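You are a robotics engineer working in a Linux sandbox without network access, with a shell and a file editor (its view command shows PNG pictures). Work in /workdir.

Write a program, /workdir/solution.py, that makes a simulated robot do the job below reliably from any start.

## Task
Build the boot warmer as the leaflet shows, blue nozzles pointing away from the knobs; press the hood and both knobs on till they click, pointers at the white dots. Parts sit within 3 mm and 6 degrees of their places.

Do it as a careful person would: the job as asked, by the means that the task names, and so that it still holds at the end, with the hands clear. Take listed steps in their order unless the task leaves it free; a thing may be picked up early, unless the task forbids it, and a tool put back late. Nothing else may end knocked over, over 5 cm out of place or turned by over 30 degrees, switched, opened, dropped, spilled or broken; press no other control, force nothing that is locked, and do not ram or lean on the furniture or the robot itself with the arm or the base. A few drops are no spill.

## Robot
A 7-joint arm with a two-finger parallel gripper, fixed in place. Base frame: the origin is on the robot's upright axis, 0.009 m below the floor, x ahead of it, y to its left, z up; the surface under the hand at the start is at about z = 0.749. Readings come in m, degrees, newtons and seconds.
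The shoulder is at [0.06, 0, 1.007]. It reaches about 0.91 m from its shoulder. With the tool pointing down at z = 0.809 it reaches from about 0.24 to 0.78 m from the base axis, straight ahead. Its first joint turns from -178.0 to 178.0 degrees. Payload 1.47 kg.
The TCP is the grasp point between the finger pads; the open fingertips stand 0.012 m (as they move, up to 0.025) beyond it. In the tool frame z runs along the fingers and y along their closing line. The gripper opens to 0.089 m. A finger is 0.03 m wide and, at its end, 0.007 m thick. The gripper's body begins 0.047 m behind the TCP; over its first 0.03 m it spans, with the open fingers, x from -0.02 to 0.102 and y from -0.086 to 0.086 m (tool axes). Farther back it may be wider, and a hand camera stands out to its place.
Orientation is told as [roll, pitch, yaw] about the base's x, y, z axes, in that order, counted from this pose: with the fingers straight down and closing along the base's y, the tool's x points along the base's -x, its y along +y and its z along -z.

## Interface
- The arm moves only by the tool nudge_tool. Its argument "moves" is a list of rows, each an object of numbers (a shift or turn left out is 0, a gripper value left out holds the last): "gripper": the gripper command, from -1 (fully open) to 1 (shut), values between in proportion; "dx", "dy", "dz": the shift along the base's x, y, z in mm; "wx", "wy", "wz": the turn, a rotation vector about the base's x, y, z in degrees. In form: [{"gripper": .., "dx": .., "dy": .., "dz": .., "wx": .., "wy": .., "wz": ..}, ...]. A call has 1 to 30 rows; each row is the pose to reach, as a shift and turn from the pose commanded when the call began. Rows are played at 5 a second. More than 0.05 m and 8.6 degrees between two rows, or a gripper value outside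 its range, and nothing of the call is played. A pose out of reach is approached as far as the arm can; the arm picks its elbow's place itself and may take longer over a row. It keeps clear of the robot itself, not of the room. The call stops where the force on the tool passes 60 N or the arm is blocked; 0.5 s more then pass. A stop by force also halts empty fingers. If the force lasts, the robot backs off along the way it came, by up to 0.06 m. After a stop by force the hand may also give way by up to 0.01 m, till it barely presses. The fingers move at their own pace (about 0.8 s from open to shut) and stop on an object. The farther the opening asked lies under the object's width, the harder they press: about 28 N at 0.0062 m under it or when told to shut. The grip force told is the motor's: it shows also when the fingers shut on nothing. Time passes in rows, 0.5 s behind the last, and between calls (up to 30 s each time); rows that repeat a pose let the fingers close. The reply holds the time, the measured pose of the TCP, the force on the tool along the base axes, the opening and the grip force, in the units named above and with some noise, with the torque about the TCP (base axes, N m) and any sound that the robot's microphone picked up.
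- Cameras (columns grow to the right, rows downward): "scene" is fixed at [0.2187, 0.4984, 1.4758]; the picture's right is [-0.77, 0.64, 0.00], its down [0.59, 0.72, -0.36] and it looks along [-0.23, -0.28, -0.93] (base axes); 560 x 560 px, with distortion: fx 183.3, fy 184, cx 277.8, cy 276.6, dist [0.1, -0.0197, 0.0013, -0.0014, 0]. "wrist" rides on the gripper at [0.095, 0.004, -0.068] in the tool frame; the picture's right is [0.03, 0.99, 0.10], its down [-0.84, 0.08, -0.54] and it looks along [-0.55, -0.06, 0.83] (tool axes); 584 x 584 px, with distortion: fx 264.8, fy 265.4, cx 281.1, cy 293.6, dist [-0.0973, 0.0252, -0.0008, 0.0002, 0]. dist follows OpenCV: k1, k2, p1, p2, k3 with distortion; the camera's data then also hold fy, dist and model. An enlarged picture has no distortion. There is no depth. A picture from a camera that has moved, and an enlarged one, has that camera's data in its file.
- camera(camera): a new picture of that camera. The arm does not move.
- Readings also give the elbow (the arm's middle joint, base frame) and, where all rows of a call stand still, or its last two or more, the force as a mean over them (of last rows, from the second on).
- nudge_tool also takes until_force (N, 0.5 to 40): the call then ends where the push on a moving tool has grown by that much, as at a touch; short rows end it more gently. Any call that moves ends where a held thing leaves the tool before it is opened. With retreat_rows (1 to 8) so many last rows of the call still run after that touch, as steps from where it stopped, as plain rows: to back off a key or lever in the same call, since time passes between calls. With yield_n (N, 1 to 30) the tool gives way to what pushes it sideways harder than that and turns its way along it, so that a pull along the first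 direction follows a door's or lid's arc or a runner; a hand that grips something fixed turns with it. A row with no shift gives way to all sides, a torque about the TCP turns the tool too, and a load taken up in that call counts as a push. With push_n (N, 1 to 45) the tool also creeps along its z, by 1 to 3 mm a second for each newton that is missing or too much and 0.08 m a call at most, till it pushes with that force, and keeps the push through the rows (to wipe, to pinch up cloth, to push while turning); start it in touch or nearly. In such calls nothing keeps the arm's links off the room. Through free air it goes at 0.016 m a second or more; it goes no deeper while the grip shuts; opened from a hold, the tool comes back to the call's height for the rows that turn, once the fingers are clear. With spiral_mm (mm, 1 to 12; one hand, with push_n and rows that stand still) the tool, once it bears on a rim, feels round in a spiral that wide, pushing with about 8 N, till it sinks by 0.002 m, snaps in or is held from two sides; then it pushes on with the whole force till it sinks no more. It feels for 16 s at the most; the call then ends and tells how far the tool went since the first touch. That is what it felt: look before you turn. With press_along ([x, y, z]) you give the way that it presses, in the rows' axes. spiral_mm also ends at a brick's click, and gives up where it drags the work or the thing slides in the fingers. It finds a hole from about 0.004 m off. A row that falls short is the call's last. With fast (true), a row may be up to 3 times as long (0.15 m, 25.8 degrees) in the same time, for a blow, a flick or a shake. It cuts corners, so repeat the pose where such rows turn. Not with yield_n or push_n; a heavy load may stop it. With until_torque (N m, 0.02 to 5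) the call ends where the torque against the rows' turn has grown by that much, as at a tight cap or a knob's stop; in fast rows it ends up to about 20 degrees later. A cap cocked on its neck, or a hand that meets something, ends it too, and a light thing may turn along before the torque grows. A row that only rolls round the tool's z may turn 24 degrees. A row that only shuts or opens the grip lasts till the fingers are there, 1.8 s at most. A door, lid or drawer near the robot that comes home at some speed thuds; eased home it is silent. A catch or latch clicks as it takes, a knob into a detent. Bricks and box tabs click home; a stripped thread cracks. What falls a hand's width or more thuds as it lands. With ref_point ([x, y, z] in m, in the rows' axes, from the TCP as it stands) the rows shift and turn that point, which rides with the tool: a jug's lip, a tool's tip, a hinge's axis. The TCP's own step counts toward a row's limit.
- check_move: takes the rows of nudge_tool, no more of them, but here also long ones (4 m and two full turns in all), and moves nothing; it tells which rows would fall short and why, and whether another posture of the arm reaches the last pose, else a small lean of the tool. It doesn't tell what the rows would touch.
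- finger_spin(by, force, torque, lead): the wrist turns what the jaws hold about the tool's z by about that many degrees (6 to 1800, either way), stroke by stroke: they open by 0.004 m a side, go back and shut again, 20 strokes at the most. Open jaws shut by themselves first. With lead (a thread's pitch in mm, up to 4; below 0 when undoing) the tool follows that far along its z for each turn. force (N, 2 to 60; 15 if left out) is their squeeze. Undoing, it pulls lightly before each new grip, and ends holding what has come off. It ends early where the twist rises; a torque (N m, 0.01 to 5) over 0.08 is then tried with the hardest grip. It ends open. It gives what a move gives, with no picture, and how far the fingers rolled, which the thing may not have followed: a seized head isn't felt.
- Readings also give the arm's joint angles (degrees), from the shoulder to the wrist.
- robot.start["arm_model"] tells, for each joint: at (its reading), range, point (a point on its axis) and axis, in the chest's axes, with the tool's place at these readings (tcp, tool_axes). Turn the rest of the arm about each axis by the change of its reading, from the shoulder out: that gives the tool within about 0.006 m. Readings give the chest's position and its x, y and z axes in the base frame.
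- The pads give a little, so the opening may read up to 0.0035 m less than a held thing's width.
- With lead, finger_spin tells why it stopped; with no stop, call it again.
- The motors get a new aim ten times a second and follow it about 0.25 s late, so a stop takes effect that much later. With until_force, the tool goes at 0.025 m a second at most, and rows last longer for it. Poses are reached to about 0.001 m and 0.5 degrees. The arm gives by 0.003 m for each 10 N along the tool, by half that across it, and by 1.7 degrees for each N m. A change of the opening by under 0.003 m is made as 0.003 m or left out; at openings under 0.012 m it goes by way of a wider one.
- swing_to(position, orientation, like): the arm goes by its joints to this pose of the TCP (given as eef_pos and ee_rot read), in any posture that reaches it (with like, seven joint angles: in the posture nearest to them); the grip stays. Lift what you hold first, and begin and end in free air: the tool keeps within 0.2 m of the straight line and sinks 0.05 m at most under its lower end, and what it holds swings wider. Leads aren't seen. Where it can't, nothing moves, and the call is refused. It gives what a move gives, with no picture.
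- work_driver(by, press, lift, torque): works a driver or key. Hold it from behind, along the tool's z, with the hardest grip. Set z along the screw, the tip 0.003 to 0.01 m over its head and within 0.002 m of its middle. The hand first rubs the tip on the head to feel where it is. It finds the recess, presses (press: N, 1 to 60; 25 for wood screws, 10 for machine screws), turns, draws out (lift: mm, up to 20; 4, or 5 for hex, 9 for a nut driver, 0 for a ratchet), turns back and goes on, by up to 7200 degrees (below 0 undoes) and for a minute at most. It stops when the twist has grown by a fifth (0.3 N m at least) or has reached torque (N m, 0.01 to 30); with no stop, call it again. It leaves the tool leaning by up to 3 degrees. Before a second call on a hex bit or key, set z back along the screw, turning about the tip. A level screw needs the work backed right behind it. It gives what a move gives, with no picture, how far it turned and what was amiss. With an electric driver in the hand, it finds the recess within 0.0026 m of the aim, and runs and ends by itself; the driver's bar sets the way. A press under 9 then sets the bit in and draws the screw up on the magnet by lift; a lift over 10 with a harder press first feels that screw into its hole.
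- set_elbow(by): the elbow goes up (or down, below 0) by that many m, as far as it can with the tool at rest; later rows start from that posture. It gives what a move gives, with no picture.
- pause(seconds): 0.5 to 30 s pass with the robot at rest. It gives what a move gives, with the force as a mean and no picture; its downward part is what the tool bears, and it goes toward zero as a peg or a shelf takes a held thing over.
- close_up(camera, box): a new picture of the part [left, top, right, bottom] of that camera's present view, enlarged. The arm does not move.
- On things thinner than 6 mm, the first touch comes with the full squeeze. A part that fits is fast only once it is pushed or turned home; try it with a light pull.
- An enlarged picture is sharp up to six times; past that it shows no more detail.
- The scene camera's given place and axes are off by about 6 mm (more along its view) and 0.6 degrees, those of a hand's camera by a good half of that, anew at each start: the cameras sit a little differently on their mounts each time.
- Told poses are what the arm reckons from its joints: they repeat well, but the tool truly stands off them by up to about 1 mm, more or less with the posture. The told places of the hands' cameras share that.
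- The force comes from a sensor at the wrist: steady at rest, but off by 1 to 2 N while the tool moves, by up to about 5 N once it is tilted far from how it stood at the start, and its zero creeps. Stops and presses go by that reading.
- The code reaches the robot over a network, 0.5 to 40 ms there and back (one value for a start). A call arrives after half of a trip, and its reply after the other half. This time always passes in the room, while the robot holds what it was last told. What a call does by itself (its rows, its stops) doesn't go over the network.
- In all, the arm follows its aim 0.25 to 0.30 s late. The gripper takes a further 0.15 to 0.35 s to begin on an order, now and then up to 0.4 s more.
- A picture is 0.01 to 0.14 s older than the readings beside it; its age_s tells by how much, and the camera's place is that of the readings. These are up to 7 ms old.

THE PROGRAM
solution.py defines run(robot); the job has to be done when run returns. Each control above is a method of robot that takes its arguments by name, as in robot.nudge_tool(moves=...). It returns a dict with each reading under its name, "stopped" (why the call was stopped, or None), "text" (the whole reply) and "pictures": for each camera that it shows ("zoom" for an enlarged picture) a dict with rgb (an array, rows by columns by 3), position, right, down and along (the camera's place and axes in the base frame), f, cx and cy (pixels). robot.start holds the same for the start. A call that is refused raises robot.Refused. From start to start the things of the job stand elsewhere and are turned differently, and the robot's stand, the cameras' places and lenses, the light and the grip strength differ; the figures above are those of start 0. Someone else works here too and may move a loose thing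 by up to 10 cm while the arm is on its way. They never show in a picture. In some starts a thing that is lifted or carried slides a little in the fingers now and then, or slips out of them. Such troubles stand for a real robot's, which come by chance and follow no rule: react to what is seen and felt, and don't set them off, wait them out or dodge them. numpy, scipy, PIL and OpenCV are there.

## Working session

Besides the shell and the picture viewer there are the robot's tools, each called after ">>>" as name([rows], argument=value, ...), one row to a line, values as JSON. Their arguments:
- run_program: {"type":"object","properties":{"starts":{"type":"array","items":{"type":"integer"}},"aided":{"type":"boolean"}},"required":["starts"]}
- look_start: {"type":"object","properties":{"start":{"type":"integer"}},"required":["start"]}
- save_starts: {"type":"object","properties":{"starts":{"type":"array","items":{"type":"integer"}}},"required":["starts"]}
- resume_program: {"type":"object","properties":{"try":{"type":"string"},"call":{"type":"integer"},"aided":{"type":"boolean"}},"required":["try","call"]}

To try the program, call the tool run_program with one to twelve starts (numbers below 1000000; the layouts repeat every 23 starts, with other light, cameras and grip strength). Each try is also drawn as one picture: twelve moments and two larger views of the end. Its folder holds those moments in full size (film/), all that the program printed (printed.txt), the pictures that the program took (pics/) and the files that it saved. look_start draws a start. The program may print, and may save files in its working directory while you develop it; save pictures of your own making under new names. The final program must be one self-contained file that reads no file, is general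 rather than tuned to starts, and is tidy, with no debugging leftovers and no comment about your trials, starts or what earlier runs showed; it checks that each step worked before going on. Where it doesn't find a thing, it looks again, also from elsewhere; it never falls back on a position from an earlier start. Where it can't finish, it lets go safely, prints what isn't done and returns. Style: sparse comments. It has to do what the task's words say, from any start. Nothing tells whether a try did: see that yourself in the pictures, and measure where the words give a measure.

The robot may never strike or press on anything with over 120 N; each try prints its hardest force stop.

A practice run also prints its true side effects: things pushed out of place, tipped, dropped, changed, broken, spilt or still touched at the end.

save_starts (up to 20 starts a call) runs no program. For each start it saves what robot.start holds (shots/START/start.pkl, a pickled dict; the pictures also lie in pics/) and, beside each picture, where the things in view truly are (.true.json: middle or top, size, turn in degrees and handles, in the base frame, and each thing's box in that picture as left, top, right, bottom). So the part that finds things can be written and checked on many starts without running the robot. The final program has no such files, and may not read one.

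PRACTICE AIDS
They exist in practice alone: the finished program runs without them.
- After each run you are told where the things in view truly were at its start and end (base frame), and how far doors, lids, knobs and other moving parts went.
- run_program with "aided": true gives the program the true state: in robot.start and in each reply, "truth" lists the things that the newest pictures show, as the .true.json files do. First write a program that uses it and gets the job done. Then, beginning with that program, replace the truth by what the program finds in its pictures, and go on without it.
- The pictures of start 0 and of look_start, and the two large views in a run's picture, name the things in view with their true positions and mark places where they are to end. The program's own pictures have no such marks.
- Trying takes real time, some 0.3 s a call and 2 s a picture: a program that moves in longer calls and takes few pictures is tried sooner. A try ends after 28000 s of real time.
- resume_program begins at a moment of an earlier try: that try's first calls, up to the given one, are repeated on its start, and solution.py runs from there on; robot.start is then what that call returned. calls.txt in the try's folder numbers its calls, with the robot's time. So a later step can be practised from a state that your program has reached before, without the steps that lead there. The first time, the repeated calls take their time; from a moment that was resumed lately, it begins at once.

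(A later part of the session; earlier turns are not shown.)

>>> run_program(starts=[95,96,97,98,99,100,101,102], aided=true)

```text
start 95: the program ran to its end; ended at 1204 s after 825 calls; force stops 0; side effects: none; picture: runs/027_start95/film.png
truly, at the start (base frame, m): blower base middle [0.329, 0.524, 0.784], turned -40.0 degrees; air pipe middle [0.61, 0.32, 0.794], turned -79.0 degrees; air pipe middle [0.597, 0.464, 0.794], turned 170.0 degrees; air pipe middle [0.021, 0.611, 0.794], turned -2.0 degrees; air pipe middle [0.422, 0.678, 0.794], turned -93.0 degrees; air pipe middle [0.162, 0.682, 0.794], turned -112.0 degrees; air pipe middle [0.602, 0.241, 0.794], turned -81.0 degrees; glove nozzle middle [-0.031, 0.711, 0.787], turned -168.0 degrees; boot nozzle middle [0.089, 0.816, 0.783], turned 143.0 degrees; glove nozzle middle [0.485, 0.252, 0.787], turned 166.0 degrees; boot nozzle middle [0.017, 0.496, 0.783], turned 145.0 degrees; air filter middle [0.144, 0.451, 0.764], turned 36.0 degrees; scent cartridge middle [0.215, 0.396, 0.765], turned -113.0 degrees; filter hood middle [0.263, 0.332, 0.767], turned -31.0 degrees; timer knob middle [0.498, 0.394, 0.754], turned 179.0 degrees; heat knob middle [0.348, 0.333, 0.754], turned -82.0 degrees
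truly, at the end (base frame, m): blower base middle [0.329, 0.524, 0.784], turned -40.0 degrees; air pipe middle [0.442, 0.488, 0.852], turned -28.0 degrees; air pipe middle [0.329, 0.582, 0.852], turned -31.0 degrees; air pipe middle [0.272, 0.629, 0.931], turned -57.0 degrees; air pipe middle [0.272, 0.629, 0.852], turned -87.0 degrees; air pipe middle [0.386, 0.535, 0.852], turned 0.0 degrees; air pipe middle [0.442, 0.488, 0.931], turned 15.0 degrees; glove nozzle middle [0.329, 0.582, 0.925], turned 137.0 degrees; boot nozzle middle [0.28, 0.638, 1.0], turned -39.0 degrees; glove nozzle middle [0.386, 0.535, 0.925], turned 35.0 degrees; boot nozzle middle [0.45, 0.497, 1.0], turned -40.0 degrees; air filter middle [0.216, 0.56, 0.822], turned -4.0 degrees; scent cartridge middle [0.279, 0.509, 0.824], turned -155.0 degrees; filter hood middle [0.216, 0.56, 0.826], turned -40.0 degrees; timer knob middle [0.34, 0.458, 0.814], turned -40.0 degrees; heat knob middle [0.392, 0.415, 0.814], turned -39.0 degrees
                                                                                                                                                                                                                                                                                                                                                                                                                                                                                                                                                                                                                                                                                                                                                                                                                                                                                                                                                                                                                                                                                                                                                                                                                                                                                                                                                                                                                           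                                                                                                                                                                                                                                                                                                                                                                                                                                                                                                                                                                                                                                                                                                                                                                                                                                                                                                                                                                                                             
END filled 15 calls 825 t 1204 cpu 149 | worst [1.14 1.2  1.  ]  | part slipped out of fingers; part slipped out of fingers; heat knob does not keep still

start 96: the program ran to its end; ended at 887 s after 610 calls; force stops 0; side effects: none; picture: runs/027_start96/film.png
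truly, at the start (base frame, m): blower base middle [0.573, 0.367, 0.781], turned -68.0 degrees; air pipe middle [0.432, 0.256, 0.79], turned 146.0 degrees; air pipe middle [0.454, 0.545, 0.79], turned 143.0 degrees; air pipe middle [0.362, 0.421, 0.79], turned 51.0 degrees; air pipe middle [0.676, -0.068, 0.79], turned 93.0 degrees; air pipe middle [0.902, 0.023, 0.79], turned -16.0 degrees; air pipe middle [0.69, 0.132, 0.79], turned -61.0 degrees; glove nozzle middle [0.212, 0.63, 0.784], turned 32.0 degrees; boot nozzle middle [0.264, 0.509, 0.781], turned -28.0 degrees; glove nozzle middle [0.457, 0.108, 0.784], turned 148.0 degrees; boot nozzle middle [0.795, 0.272, 0.781], turned 69.0 degrees; air filter middle [0.297, 0.401, 0.762], turned -15.0 degrees; scent cartridge middle [0.557, 0.104, 0.763], turned -23.0 degrees; filter hood middle [0.396, 0.338, 0.765], turned -62.0 degrees; timer knob middle [0.603, 0.047, 0.754], turned 25.0 degrees; heat knob middle [0.514, 0.158, 0.754], turned 27.0 degrees
truly, at the end (base frame, m): blower base middle [0.573, 0.367, 0.781], turned -68.0 degrees; air pipe middle [0.65, 0.287, 0.919], turned -27.0 degrees; air pipe middle [0.598, 0.415, 0.845], turned 165.0 degrees; air pipe middle [0.572, 0.477, 0.919], turned -68.0 degrees; air pipe middle [0.65, 0.287, 0.845], turned 145.0 degrees; air pipe middle [0.572, 0.478, 0.845], turned 96.0 degrees; air pipe middle [0.624, 0.351, 0.845], turned -23.0 degrees; glove nozzle middle [0.598, 0.414, 0.913], turned 160.0 degrees; boot nozzle middle [0.66, 0.291, 0.983], turned -68.0 degrees; glove nozzle middle [0.624, 0.351, 0.913], turned 171.0 degrees; boot nozzle middle [0.583, 0.482, 0.983], turned -68.0 degrees; air filter middle [0.496, 0.447, 0.817], turned -81.0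 degrees; scent cartridge middle [0.525, 0.377, 0.819], turned -91.0 degrees; filter hood middle [0.496, 0.447, 0.821], turned -85.0 degrees; timer knob middle [0.553, 0.308, 0.81], turned -67.0 degrees; heat knob middle [0.577, 0.249, 0.81], turned -70.0 degrees
                                                                                                                                                                                                                                                                                                                                                                                                                                                                                                                                                                                                                                                                                                                                                                                                                                                                                                                                                                                                                                                                                                                                                                                                                                                                                                                                                                                                                                                                                                                                                                                                                                                                                                                                                                                                                                                                                                                                                                                                                                                                                                                                                                                                                        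                                                                                                                                                                                                                                                                                                         
END filled 15 calls 610 t 887 cpu 96 | worst [1.35 0.93 2.  ]  |

start 97: the program ran to its end; ended at 1391 s after 922 calls; force stops 0; side effects: none; picture: runs/027_start97/film.png
truly, at the start (base frame, m): blower base middle [0.561, 0.13, 0.787], turned -81.0 degrees; air pipe middle [0.311, 0.245, 0.797], turned -21.0 degrees; air pipe middle [0.552, 0.426, 0.797], turned -141.0 degrees; air pipe middle [0.302, 0.348, 0.797], turned -116.0 degrees; air pipe middle [0.749, -0.119, 0.797], turned 170.0 degrees; air pipe middle [0.693, 0.127, 0.797], turned 71.0 degrees; air pipe middle [0.517, -0.173, 0.797], turned -26.0 degrees; glove nozzle middle [0.412, -0.227, 0.791], turned 169.0 degrees; boot nozzle middle [0.56, 0.519, 0.787], turned 146.0 degrees; glove nozzle middle [0.425, 0.574, 0.791], turned 171.0 degrees; boot nozzle middle [0.685, 0.211, 0.787], turned 63.0 degrees; air filter middle [0.424, 0.32, 0.768], turned 92.0 degrees; scent cartridge middle [0.362, 0.208, 0.769], turned 78.0 degrees; filter hood middle [0.722, 0.528, 0.771], turned -177.0 degrees; timer knob middle [0.396, -0.03, 0.759], turned -141.0 degrees; heat knob middle [0.368, -0.131, 0.759], turned 78.0 degrees
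truly, at the end (base frame, m): blower base middle [0.561, 0.13, 0.787], turned -81.0 degrees; air pipe middle [0.621, 0.03, 0.931], turned -85.0 degrees; air pipe middle [0.598, 0.173, 0.855], turned -146.0 degrees; air pipe middle [0.586, 0.243, 0.931], turned -137.0 degrees; air pipe middle [0.586, 0.243, 0.855], turned -150.0 degrees; air pipe middle [0.622, 0.031, 0.855], turned 66.0 degrees; air pipe middle [0.61, 0.101, 0.855], turned -108.0 degrees; glove nozzle middle [0.61, 0.101, 0.925], turned -136.0 degrees; boot nozzle middle [0.598, 0.244, 0.998], turned -81.0 degrees; glove nozzle middle [0.598, 0.172, 0.925], turned 151.0 degrees; boot nozzle middle [0.653, 0.297, 0.787], turned 107.0 degrees; scent cartridge middle [0.514, 0.151, 0.826], turned -3.0 degrees; filter hood middle [0.501, 0.229, 0.829], turned -92.0 degrees; timer knob middle [0.526, 0.074, 0.817], turned -81.0 degrees; heat knob middle [0.537, 0.009, 0.817], turned -81.0 degrees; leaflet middle [0.84, 0.246, 0.878], turned -87.0 degrees
                                                                                                                                                                                                                                                                                                                                                                                                                                                                                                                                                                                                                                                                                                                                                                                                                                                                                                                                                                                                                                                                                                                                                                                                                                                                                                                                                                                                                   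                                                                                                                                                                                                                                                                                                                                                                                                                                                                                                                                                                                                                                                                                                                                                                               
END filled 14 calls 922 t 1391 cpu 363 | worst [214.26   1.69   0.  ] boot nozzle [214.26   1.19   0.  ] | there is no clear way; there is no clear way; there is no clear way; there is no clear way; there is no clear way; there is no clear way; boot nozzle had to be pushed into ; boot nozzle had to be pushed into ; there is no clear way; there is no clear way; there is no clear way

start 98: the program ran to its end; ended at 1392 s after 968 calls; force stops 0; side effects: none; picture: runs/027_start98/film.png
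truly, at the start (base frame, m): blower base middle [0.548, 0.409, 0.78], turned 129.0 degrees; air pipe middle [0.358, 0.518, 0.789], turned 179.0 degrees; air pipe middle [0.547, 0.147, 0.789], turned 144.0 degrees; air pipe middle [0.472, 0.085, 0.789], turned -165.0 degrees; air pipe middle [0.104, 0.508, 0.789], turned -60.0 degrees; air pipe middle [0.678, 0.036, 0.789], turned 141.0 degrees; air pipe middle [0.473, 0.243, 0.789], turned -12.0 degrees; glove nozzle middle [0.24, 0.739, 0.783], turned 81.0 degrees; boot nozzle middle [0.676, 0.151, 0.779], turned 87.0 degrees; glove nozzle middle [0.411, 0.364, 0.783], turned -105.0 degrees; boot nozzle middle [0.255, 0.624, 0.779], turned 79.0 degrees; air filter middle [0.324, 0.409, 0.761], turned -66.0 degrees; scent cartridge middle [0.31, 0.306, 0.762], turned -123.0 degrees; filter hood middle [0.173, 0.45, 0.764], turned 103.0 degrees; timer knob middle [0.348, 0.209, 0.753], turned -79.0 degrees; heat knob middle [0.441, 0.278, 0.753], turned 121.0 degrees
truly, at the end (base frame, m): blower base middle [0.548, 0.409, 0.78], turned 129.0 degrees; air pipe middle [0.579, 0.306, 0.842], turned 69.0 degrees; air pipe middle [0.495, 0.41, 0.842], turned 4.0 degrees; air pipe middle [0.579, 0.305, 0.914], turned 121.0 degrees; air pipe middle [0.538, 0.358, 0.842], turned 84.0 degrees; air pipe middle [0.454, 0.462, 0.842], turned -16.0 degrees; air pipe middle [0.453, 0.462, 0.914], turned -123.0 degrees; glove nozzle middle [0.496, 0.41, 0.908], turned 105.0 degrees; boot nozzle middle [0.444, 0.455, 0.977], turned 129.0 degrees; glove nozzle middle [0.538, 0.358, 0.908], turned 160.0 degrees; boot nozzle middle [0.571, 0.298, 0.977], turned 129.0 degrees; air filter middle [0.642, 0.357, 0.815], turned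 -162.0 degrees; scent cartridge middle [0.596, 0.414, 0.817], turned -2.0 degrees; filter hood middle [0.642, 0.356, 0.818], turned 56.0 degrees; timer knob middle [0.55, 0.47, 0.807], turned 128.0 degrees; heat knob middle [0.511, 0.518, 0.807], turned 129.0 degrees
                                                                                                                                                                                                                                                                                                                                                                                                                                                                                                                                                                                                                                                                                                                                                                                                                                                                                                                                                                                                                                                                                                                                                                                                                                                                                                                                                                                                                                                                                                                                                                                                                                                                                                                                                                                                                                                                                                                                                                                                                                                                                                                                                                                                                   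                                                                                                                          
END filled 15 calls 968 t 1392 cpu 188 | worst [1.18 1.43 1.  ]  | arm was held up on its way; arm was held up on its way; heat knob is not where it was; heat knob does not keep still; part slipped out of fingers; boot nozzle is not where it was

start 99: the program ran to its end; ended at 899 s after 615 calls; force stops 0; side effects: none; picture: runs/027_start99/film.png
truly, at the start (base frame, m): blower base middle [0.249, 0.479, 0.786], turned 79.0 degrees; air pipe middle [0.057, 0.597, 0.796], turned 161.0 degrees; air pipe middle [-0.078, 0.559, 0.796], turned 61.0 degrees; air pipe middle [0.075, 0.723, 0.796], turned 82.0 degrees; air pipe middle [0.433, 0.256, 0.796], turned 121.0 degrees; air pipe middle [0.539, 0.143, 0.796], turned -111.0 degrees; air pipe middle [0.001, 0.692, 0.796], turned 89.0 degrees; glove nozzle middle [-0.027, 0.429, 0.79], turned -4.0 degrees; boot nozzle middle [0.661, 0.331, 0.786], turned 4.0 degrees; glove nozzle middle [0.598, 0.11, 0.79], turned 137.0 degrees; boot nozzle middle [0.631, 0.189, 0.786], turned -174.0 degrees; air filter middle [0.589, 0.296, 0.766], turned -77.0 degrees; scent cartridge middle [0.193, 0.272, 0.767], turned 90.0 degrees; filter hood middle [0.1, 0.536, 0.769], turned 146.0 degrees; timer knob middle [0.299, 0.253, 0.756], turned -40.0 degrees; heat knob middle [0.521, 0.343, 0.756], turned 146.0 degrees
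truly, at the end (base frame, m): blower base middle [0.249, 0.479, 0.786], turned 79.0 degrees; air pipe middle [0.198, 0.452, 0.857], turned -135.0 degrees; air pipe middle [0.183, 0.378, 0.857], turned 20.0 degrees; air pipe middle [0.226, 0.599, 0.857], turned 161.0 degrees; air pipe middle [0.182, 0.378, 0.938], turned 36.0 degrees; air pipe middle [0.226, 0.599, 0.938], turned 104.0 degrees; air pipe middle [0.212, 0.525, 0.857], turned 19.0 degrees; glove nozzle middle [0.198, 0.452, 0.931], turned -180.0 degrees; boot nozzle middle [0.214, 0.601, 1.008], turned 80.0 degrees; glove nozzle middle [0.212, 0.526, 0.931], turned 50.0 degrees; boot nozzle middle [0.171, 0.38, 1.008], turned 79.0 degrees; scent cartridge middle [0.288, 0.441, 0.827], turned -131.0 degrees; filter hood middle [0.272, 0.36, 0.829], turned -30.0 degrees; timer knob middle [0.303, 0.522, 0.817], turned 79.0 degrees; heat knob middle [0.316, 0.59, 0.817], turned 78.0 degrees
                                                                                                                                                                                                                                                                                                                                                                                                                                                                                                                                                                                                                                                                                                                                                                                                                                                                                                                                                                                                                                                                                                                                                                                                                                                                                                                                                                                                                                                                                      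                                                                                                                                                                                                                                                                                                                                                                                                                                                                                                                                                                                                                                                                                                                                                                                                                                                                                                                                                                                                                                           
END filled 15 calls 615 t 899 cpu 97 | worst [1.7  1.71 1.  ]  |

start 100: the program ran to its end; ended at 887 s after 624 calls; force stops 0; side effects: none; picture: runs/027_start100/film.png
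truly, at the start (base frame, m): blower base middle [0.369, 0.428, 0.773], turned -45.0 degrees; air pipe middle [0.345, 0.22, 0.782], turned -43.0 degrees; air pipe middle [0.252, 0.59, 0.782], turned 131.0 degrees; air pipe middle [0.201, 0.771, 0.782], turned -38.0 degrees; air pipe middle [0.621, 0.326, 0.782], turned -167.0 degrees; air pipe middle [0.404, 0.16, 0.782], turned -16.0 degrees; air pipe middle [0.723, 0.414, 0.782], turned -15.0 degrees; glove nozzle middle [0.621, 0.431, 0.776], turned -168.0 degrees; boot nozzle middle [0.075, 0.666, 0.773], turned -116.0 degrees; glove nozzle middle [0.105, 0.369, 0.776], turned -49.0 degrees; boot nozzle middle [0.04, 0.563, 0.773], turned 68.0 degrees; air filter middle [0.213, 0.366, 0.754], turned 148.0 degrees; scent cartridge middle [0.142, 0.432, 0.755], turned 7.0 degrees; filter hood middle [0.488, 0.133, 0.757], turned -46.0 degrees; timer knob middle [0.49, 0.25, 0.745], turned 107.0 degrees; heat knob middle [0.248, 0.32, 0.745], turned 102.0 degrees
truly, at the end (base frame, m): blower base middle [0.369, 0.428, 0.773], turned -45.0 degrees; air pipe middle [0.47, 0.385, 0.91], turned -74.0 degrees; air pipe middle [0.47, 0.385, 0.837], turned -49.0 degrees; air pipe middle [0.324, 0.529, 0.837], turned 37.0 degrees; air pipe middle [0.421, 0.433, 0.837], turned -137.0 degrees; air pipe middle [0.324, 0.53, 0.91], turned 30.0 degrees; air pipe middle [0.373, 0.481, 0.837], turned 75.0 degrees; glove nozzle middle [0.373, 0.481, 0.904], turned 101.0 degrees; boot nozzle middle [0.332, 0.537, 0.974], turned -44.0 degrees; glove nozzle middle [0.422, 0.434, 0.904], turned -79.0 degrees; boot nozzle middle [0.476, 0.393, 0.974], turned -44.0 degrees; scent cartridge middle [0.321, 0.419, 0.81], turned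 -38.0 degrees; filter hood middle [0.267, 0.471, 0.812], turned -31.0 degrees; timer knob middle [0.373, 0.366, 0.801], turned -43.0 degrees; heat knob middle [0.418, 0.321, 0.802], turned -46.0 degrees
                                                                                                                                                                                                                                                                                                                                                                                                                                                                                                                                                                                                                                                                                                                                                                                                                                                                                                                                                                                                                                                                                                                                                                                                                                                                                                                                                                                                                                                                                                                                                                                                                                                                                                                                                                                                                                                                                                                                                                                                                                                                                                                                                                                                                                                                                    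                                                                                                                                                                                                                                             
END filled 15 calls 624 t 887 cpu 99 | worst [2.31 1.31 2.  ]  |

start 101: the program ran to its end; ended at 942 s after 641 calls; force stops 0; side effects: none; picture: runs/027_start101/film.png
truly, at the start (base frame, m): blower base middle [0.394, 0.513, 0.778], turned -35.0 degrees; air pipe middle [0.226, 0.767, 0.788], turned -125.0 degrees; air pipe middle [0.181, 0.645, 0.788], turned 33.0 degrees; air pipe middle [0.087, 0.589, 0.788], turned -167.0 degrees; air pipe middle [0.546, 0.226, 0.788], turned 55.0 degrees; air pipe middle [0.583, 0.565, 0.788], turned 55.0 degrees; air pipe middle [0.19, 0.444, 0.788], turned 80.0 degrees; glove nozzle middle [0.627, 0.378, 0.782], turned 130.0 degrees; boot nozzle middle [0.163, 0.8, 0.778], turned -90.0 degrees; glove nozzle middle [0.683, 0.273, 0.782], turned -12.0 degrees; boot nozzle middle [0.661, 0.483, 0.778], turned -153.0 degrees; air filter middle [0.326, 0.302, 0.758], turned -143.0 degrees; scent cartridge middle [0.411, 0.267, 0.759], turned -145.0 degrees; filter hood middle [0.304, 0.384, 0.761], turned -158.0 degrees; timer knob middle [0.469, 0.31, 0.749], turned 106.0 degrees; heat knob middle [0.593, 0.457, 0.749], turned 123.0 degrees
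truly, at the end (base frame, m): blower base middle [0.394, 0.513, 0.778], turned -35.0 degrees; air pipe middle [0.328, 0.612, 0.847], turned 171.0 degrees; air pipe middle [0.389, 0.57, 0.847], turned 14.0 degrees; air pipe middle [0.449, 0.528, 0.847], turned -51.0 degrees; air pipe middle [0.328, 0.612, 0.926], turned -85.0 degrees; air pipe middle [0.51, 0.486, 0.847], turned 51.0 degrees; air pipe middle [0.51, 0.486, 0.926], turned -105.0 degrees; glove nozzle middle [0.389, 0.57, 0.92], turned -174.0 degrees; boot nozzle middle [0.335, 0.621, 0.995], turned -35.0 degrees; glove nozzle middle [0.45, 0.528, 0.92], turned 28.0 degrees; boot nozzle middle [0.517, 0.496, 0.995], turned -34.0 degrees; air filter middle [0.277, 0.539, 0.817], turned -147.0 degrees; scent cartridge middle [0.345, 0.493, 0.818], turned -150.0 degrees; filter hood middle [0.277, 0.539, 0.821], turned -117.0 degrees; timer knob middle [0.41, 0.448, 0.809], turned -35.0 degrees; heat knob middle [0.467, 0.409, 0.809], turned -33.0 degrees
                                                                                                                                                                                                                                                                                                                                                                                                                                                                                                                                                                                                                                                                                                                                                                                                                                                                                                                                                                                                                                                                                                                                                                                                                                                                                                                                                                                                                    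                                                                                                                                                                                                                                                                                                                                                                                                                                                                                                                                                                                                                                                                                                                                                                                                                                                                                                                                                                                                                                                                             
END filled 15 calls 641 t 942 cpu 110 | worst [1.65 1.01 2.  ]  | boot nozzle is not where it was

start 102: the program ran to its end; ended at 1046 s after 747 calls; force stops 0; side effects: none; picture: runs/027_start102/film.png
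truly, at the start (base frame, m): blower base middle [0.443, 0.392, 0.77], turned -58.0 degrees; air pipe middle [0.103, 0.398, 0.779], turned -89.0 degrees; air pipe middle [0.644, 0.226, 0.779], turned -97.0 degrees; air pipe middle [0.069, 0.45, 0.779], turned -147.0 degrees; air pipe middle [0.175, 0.623, 0.779], turned -92.0 degrees; air pipe middle [0.484, 0.207, 0.779], turned -155.0 degrees; air pipe middle [0.533, 0.034, 0.779], turned -114.0 degrees; glove nozzle middle [0.316, 0.723, 0.773], turned 82.0 degrees; boot nozzle middle [0.209, 0.536, 0.77], turned -155.0 degrees; glove nozzle middle [0.377, 0.05, 0.773], turned -152.0 degrees; boot nozzle middle [0.777, 0.121, 0.77], turned 40.0 degrees; air filter middle [0.228, 0.452, 0.752], turned 97.0 degrees; scent cartridge middle [0.334, 0.265, 0.753], turned 150.0 degrees; filter hood middle [0.231, 0.663, 0.755], turned -179.0 degrees; timer knob middle [0.375, 0.206, 0.744], turned 106.0 degrees; heat knob middle [0.2, 0.333, 0.744], turned -40.0 degrees
truly, at the end (base frame, m): blower base middle [0.443, 0.392, 0.77], turned -58.0 degrees; air pipe middle [0.53, 0.329, 0.903], turned -132.0 degrees; air pipe middle [0.46, 0.442, 0.832], turned -51.0 degrees; air pipe middle [0.425, 0.498, 0.903], turned -129.0 degrees; air pipe middle [0.425, 0.498, 0.832], turned -90.0 degrees; air pipe middle [0.529, 0.329, 0.832], turned -168.0 degrees; air pipe middle [0.494, 0.386, 0.832], turned -52.0 degrees; glove nozzle middle [0.46, 0.442, 0.897], turned 84.0 degrees; boot nozzle middle [0.539, 0.334, 0.965], turned -60.0 degrees; glove nozzle middle [0.494, 0.386, 0.897], turned 149.0 degrees; boot nozzle middle [0.434, 0.504, 0.965], turned -58.0 degrees; air filter middle [0.357, 0.456, 0.805],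 turned 68.0 degrees; scent cartridge middle [0.396, 0.394, 0.806], turned 92.0 degrees; filter hood middle [0.357, 0.456, 0.808], turned -72.0 degrees; timer knob middle [0.433, 0.333, 0.797], turned -59.0 degrees; heat knob middle [0.466, 0.28, 0.797], turned -56.0 degrees
                                                                                                                                                                                                                                                                                                                                                                                                                                                                                                                                                                                                                                                                                                                                                                                                                                                                                                                                                                                                                                                                                                                                                                                                                                                                                                                                                                                                                                                                                                                                                                                                                                                                                                                                                                                                                                                                                                                                                                                                                                                                                                                                                                                                            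                                                                                                                                                                                                                                                   
END filled 15 calls 747 t 1046 cpu 131 | worst [1.22 0.99 2.  ]  | boot nozzle is not where it was; boot nozzle is not where it was
```

```bash
cd /workdir; ls; ls dev; wc -l src/*; ls tries 2>/dev/null | tail -20
```

```text
dev
pics
runs
shots
solution.py
src
start0
v
ba.py
ba2.py
build.sh
col.py
d5.pkl
data_run.py
dbg.py
drops.py
ed.py
ev.py
fitboot.py
fitshape.py
grip.py
lib0.py
log.sh
mont.py
off.py
ov.py
resume.txt
side.py
src_bak
st.py
t_base.py
t_boot.py
t_cal.py
t_det.py
t_edge.py
t_fall.py
t_find.py
t_grip.py
t_grip2.py
t_mast.py
t_plan.py
t_show.py
t_swing.py
v_grip.py
x_drop.py
x_load.py
x_press.py
x_prof.py
x_resume.py
x_swing.py
   88 src/a_geom.py
  204 src/b_kit.py
  458 src/c_vision.py
  261 src/d_arm.py
  370 src/e_plan.py
  611 src/f_job.py
 1992 total
```

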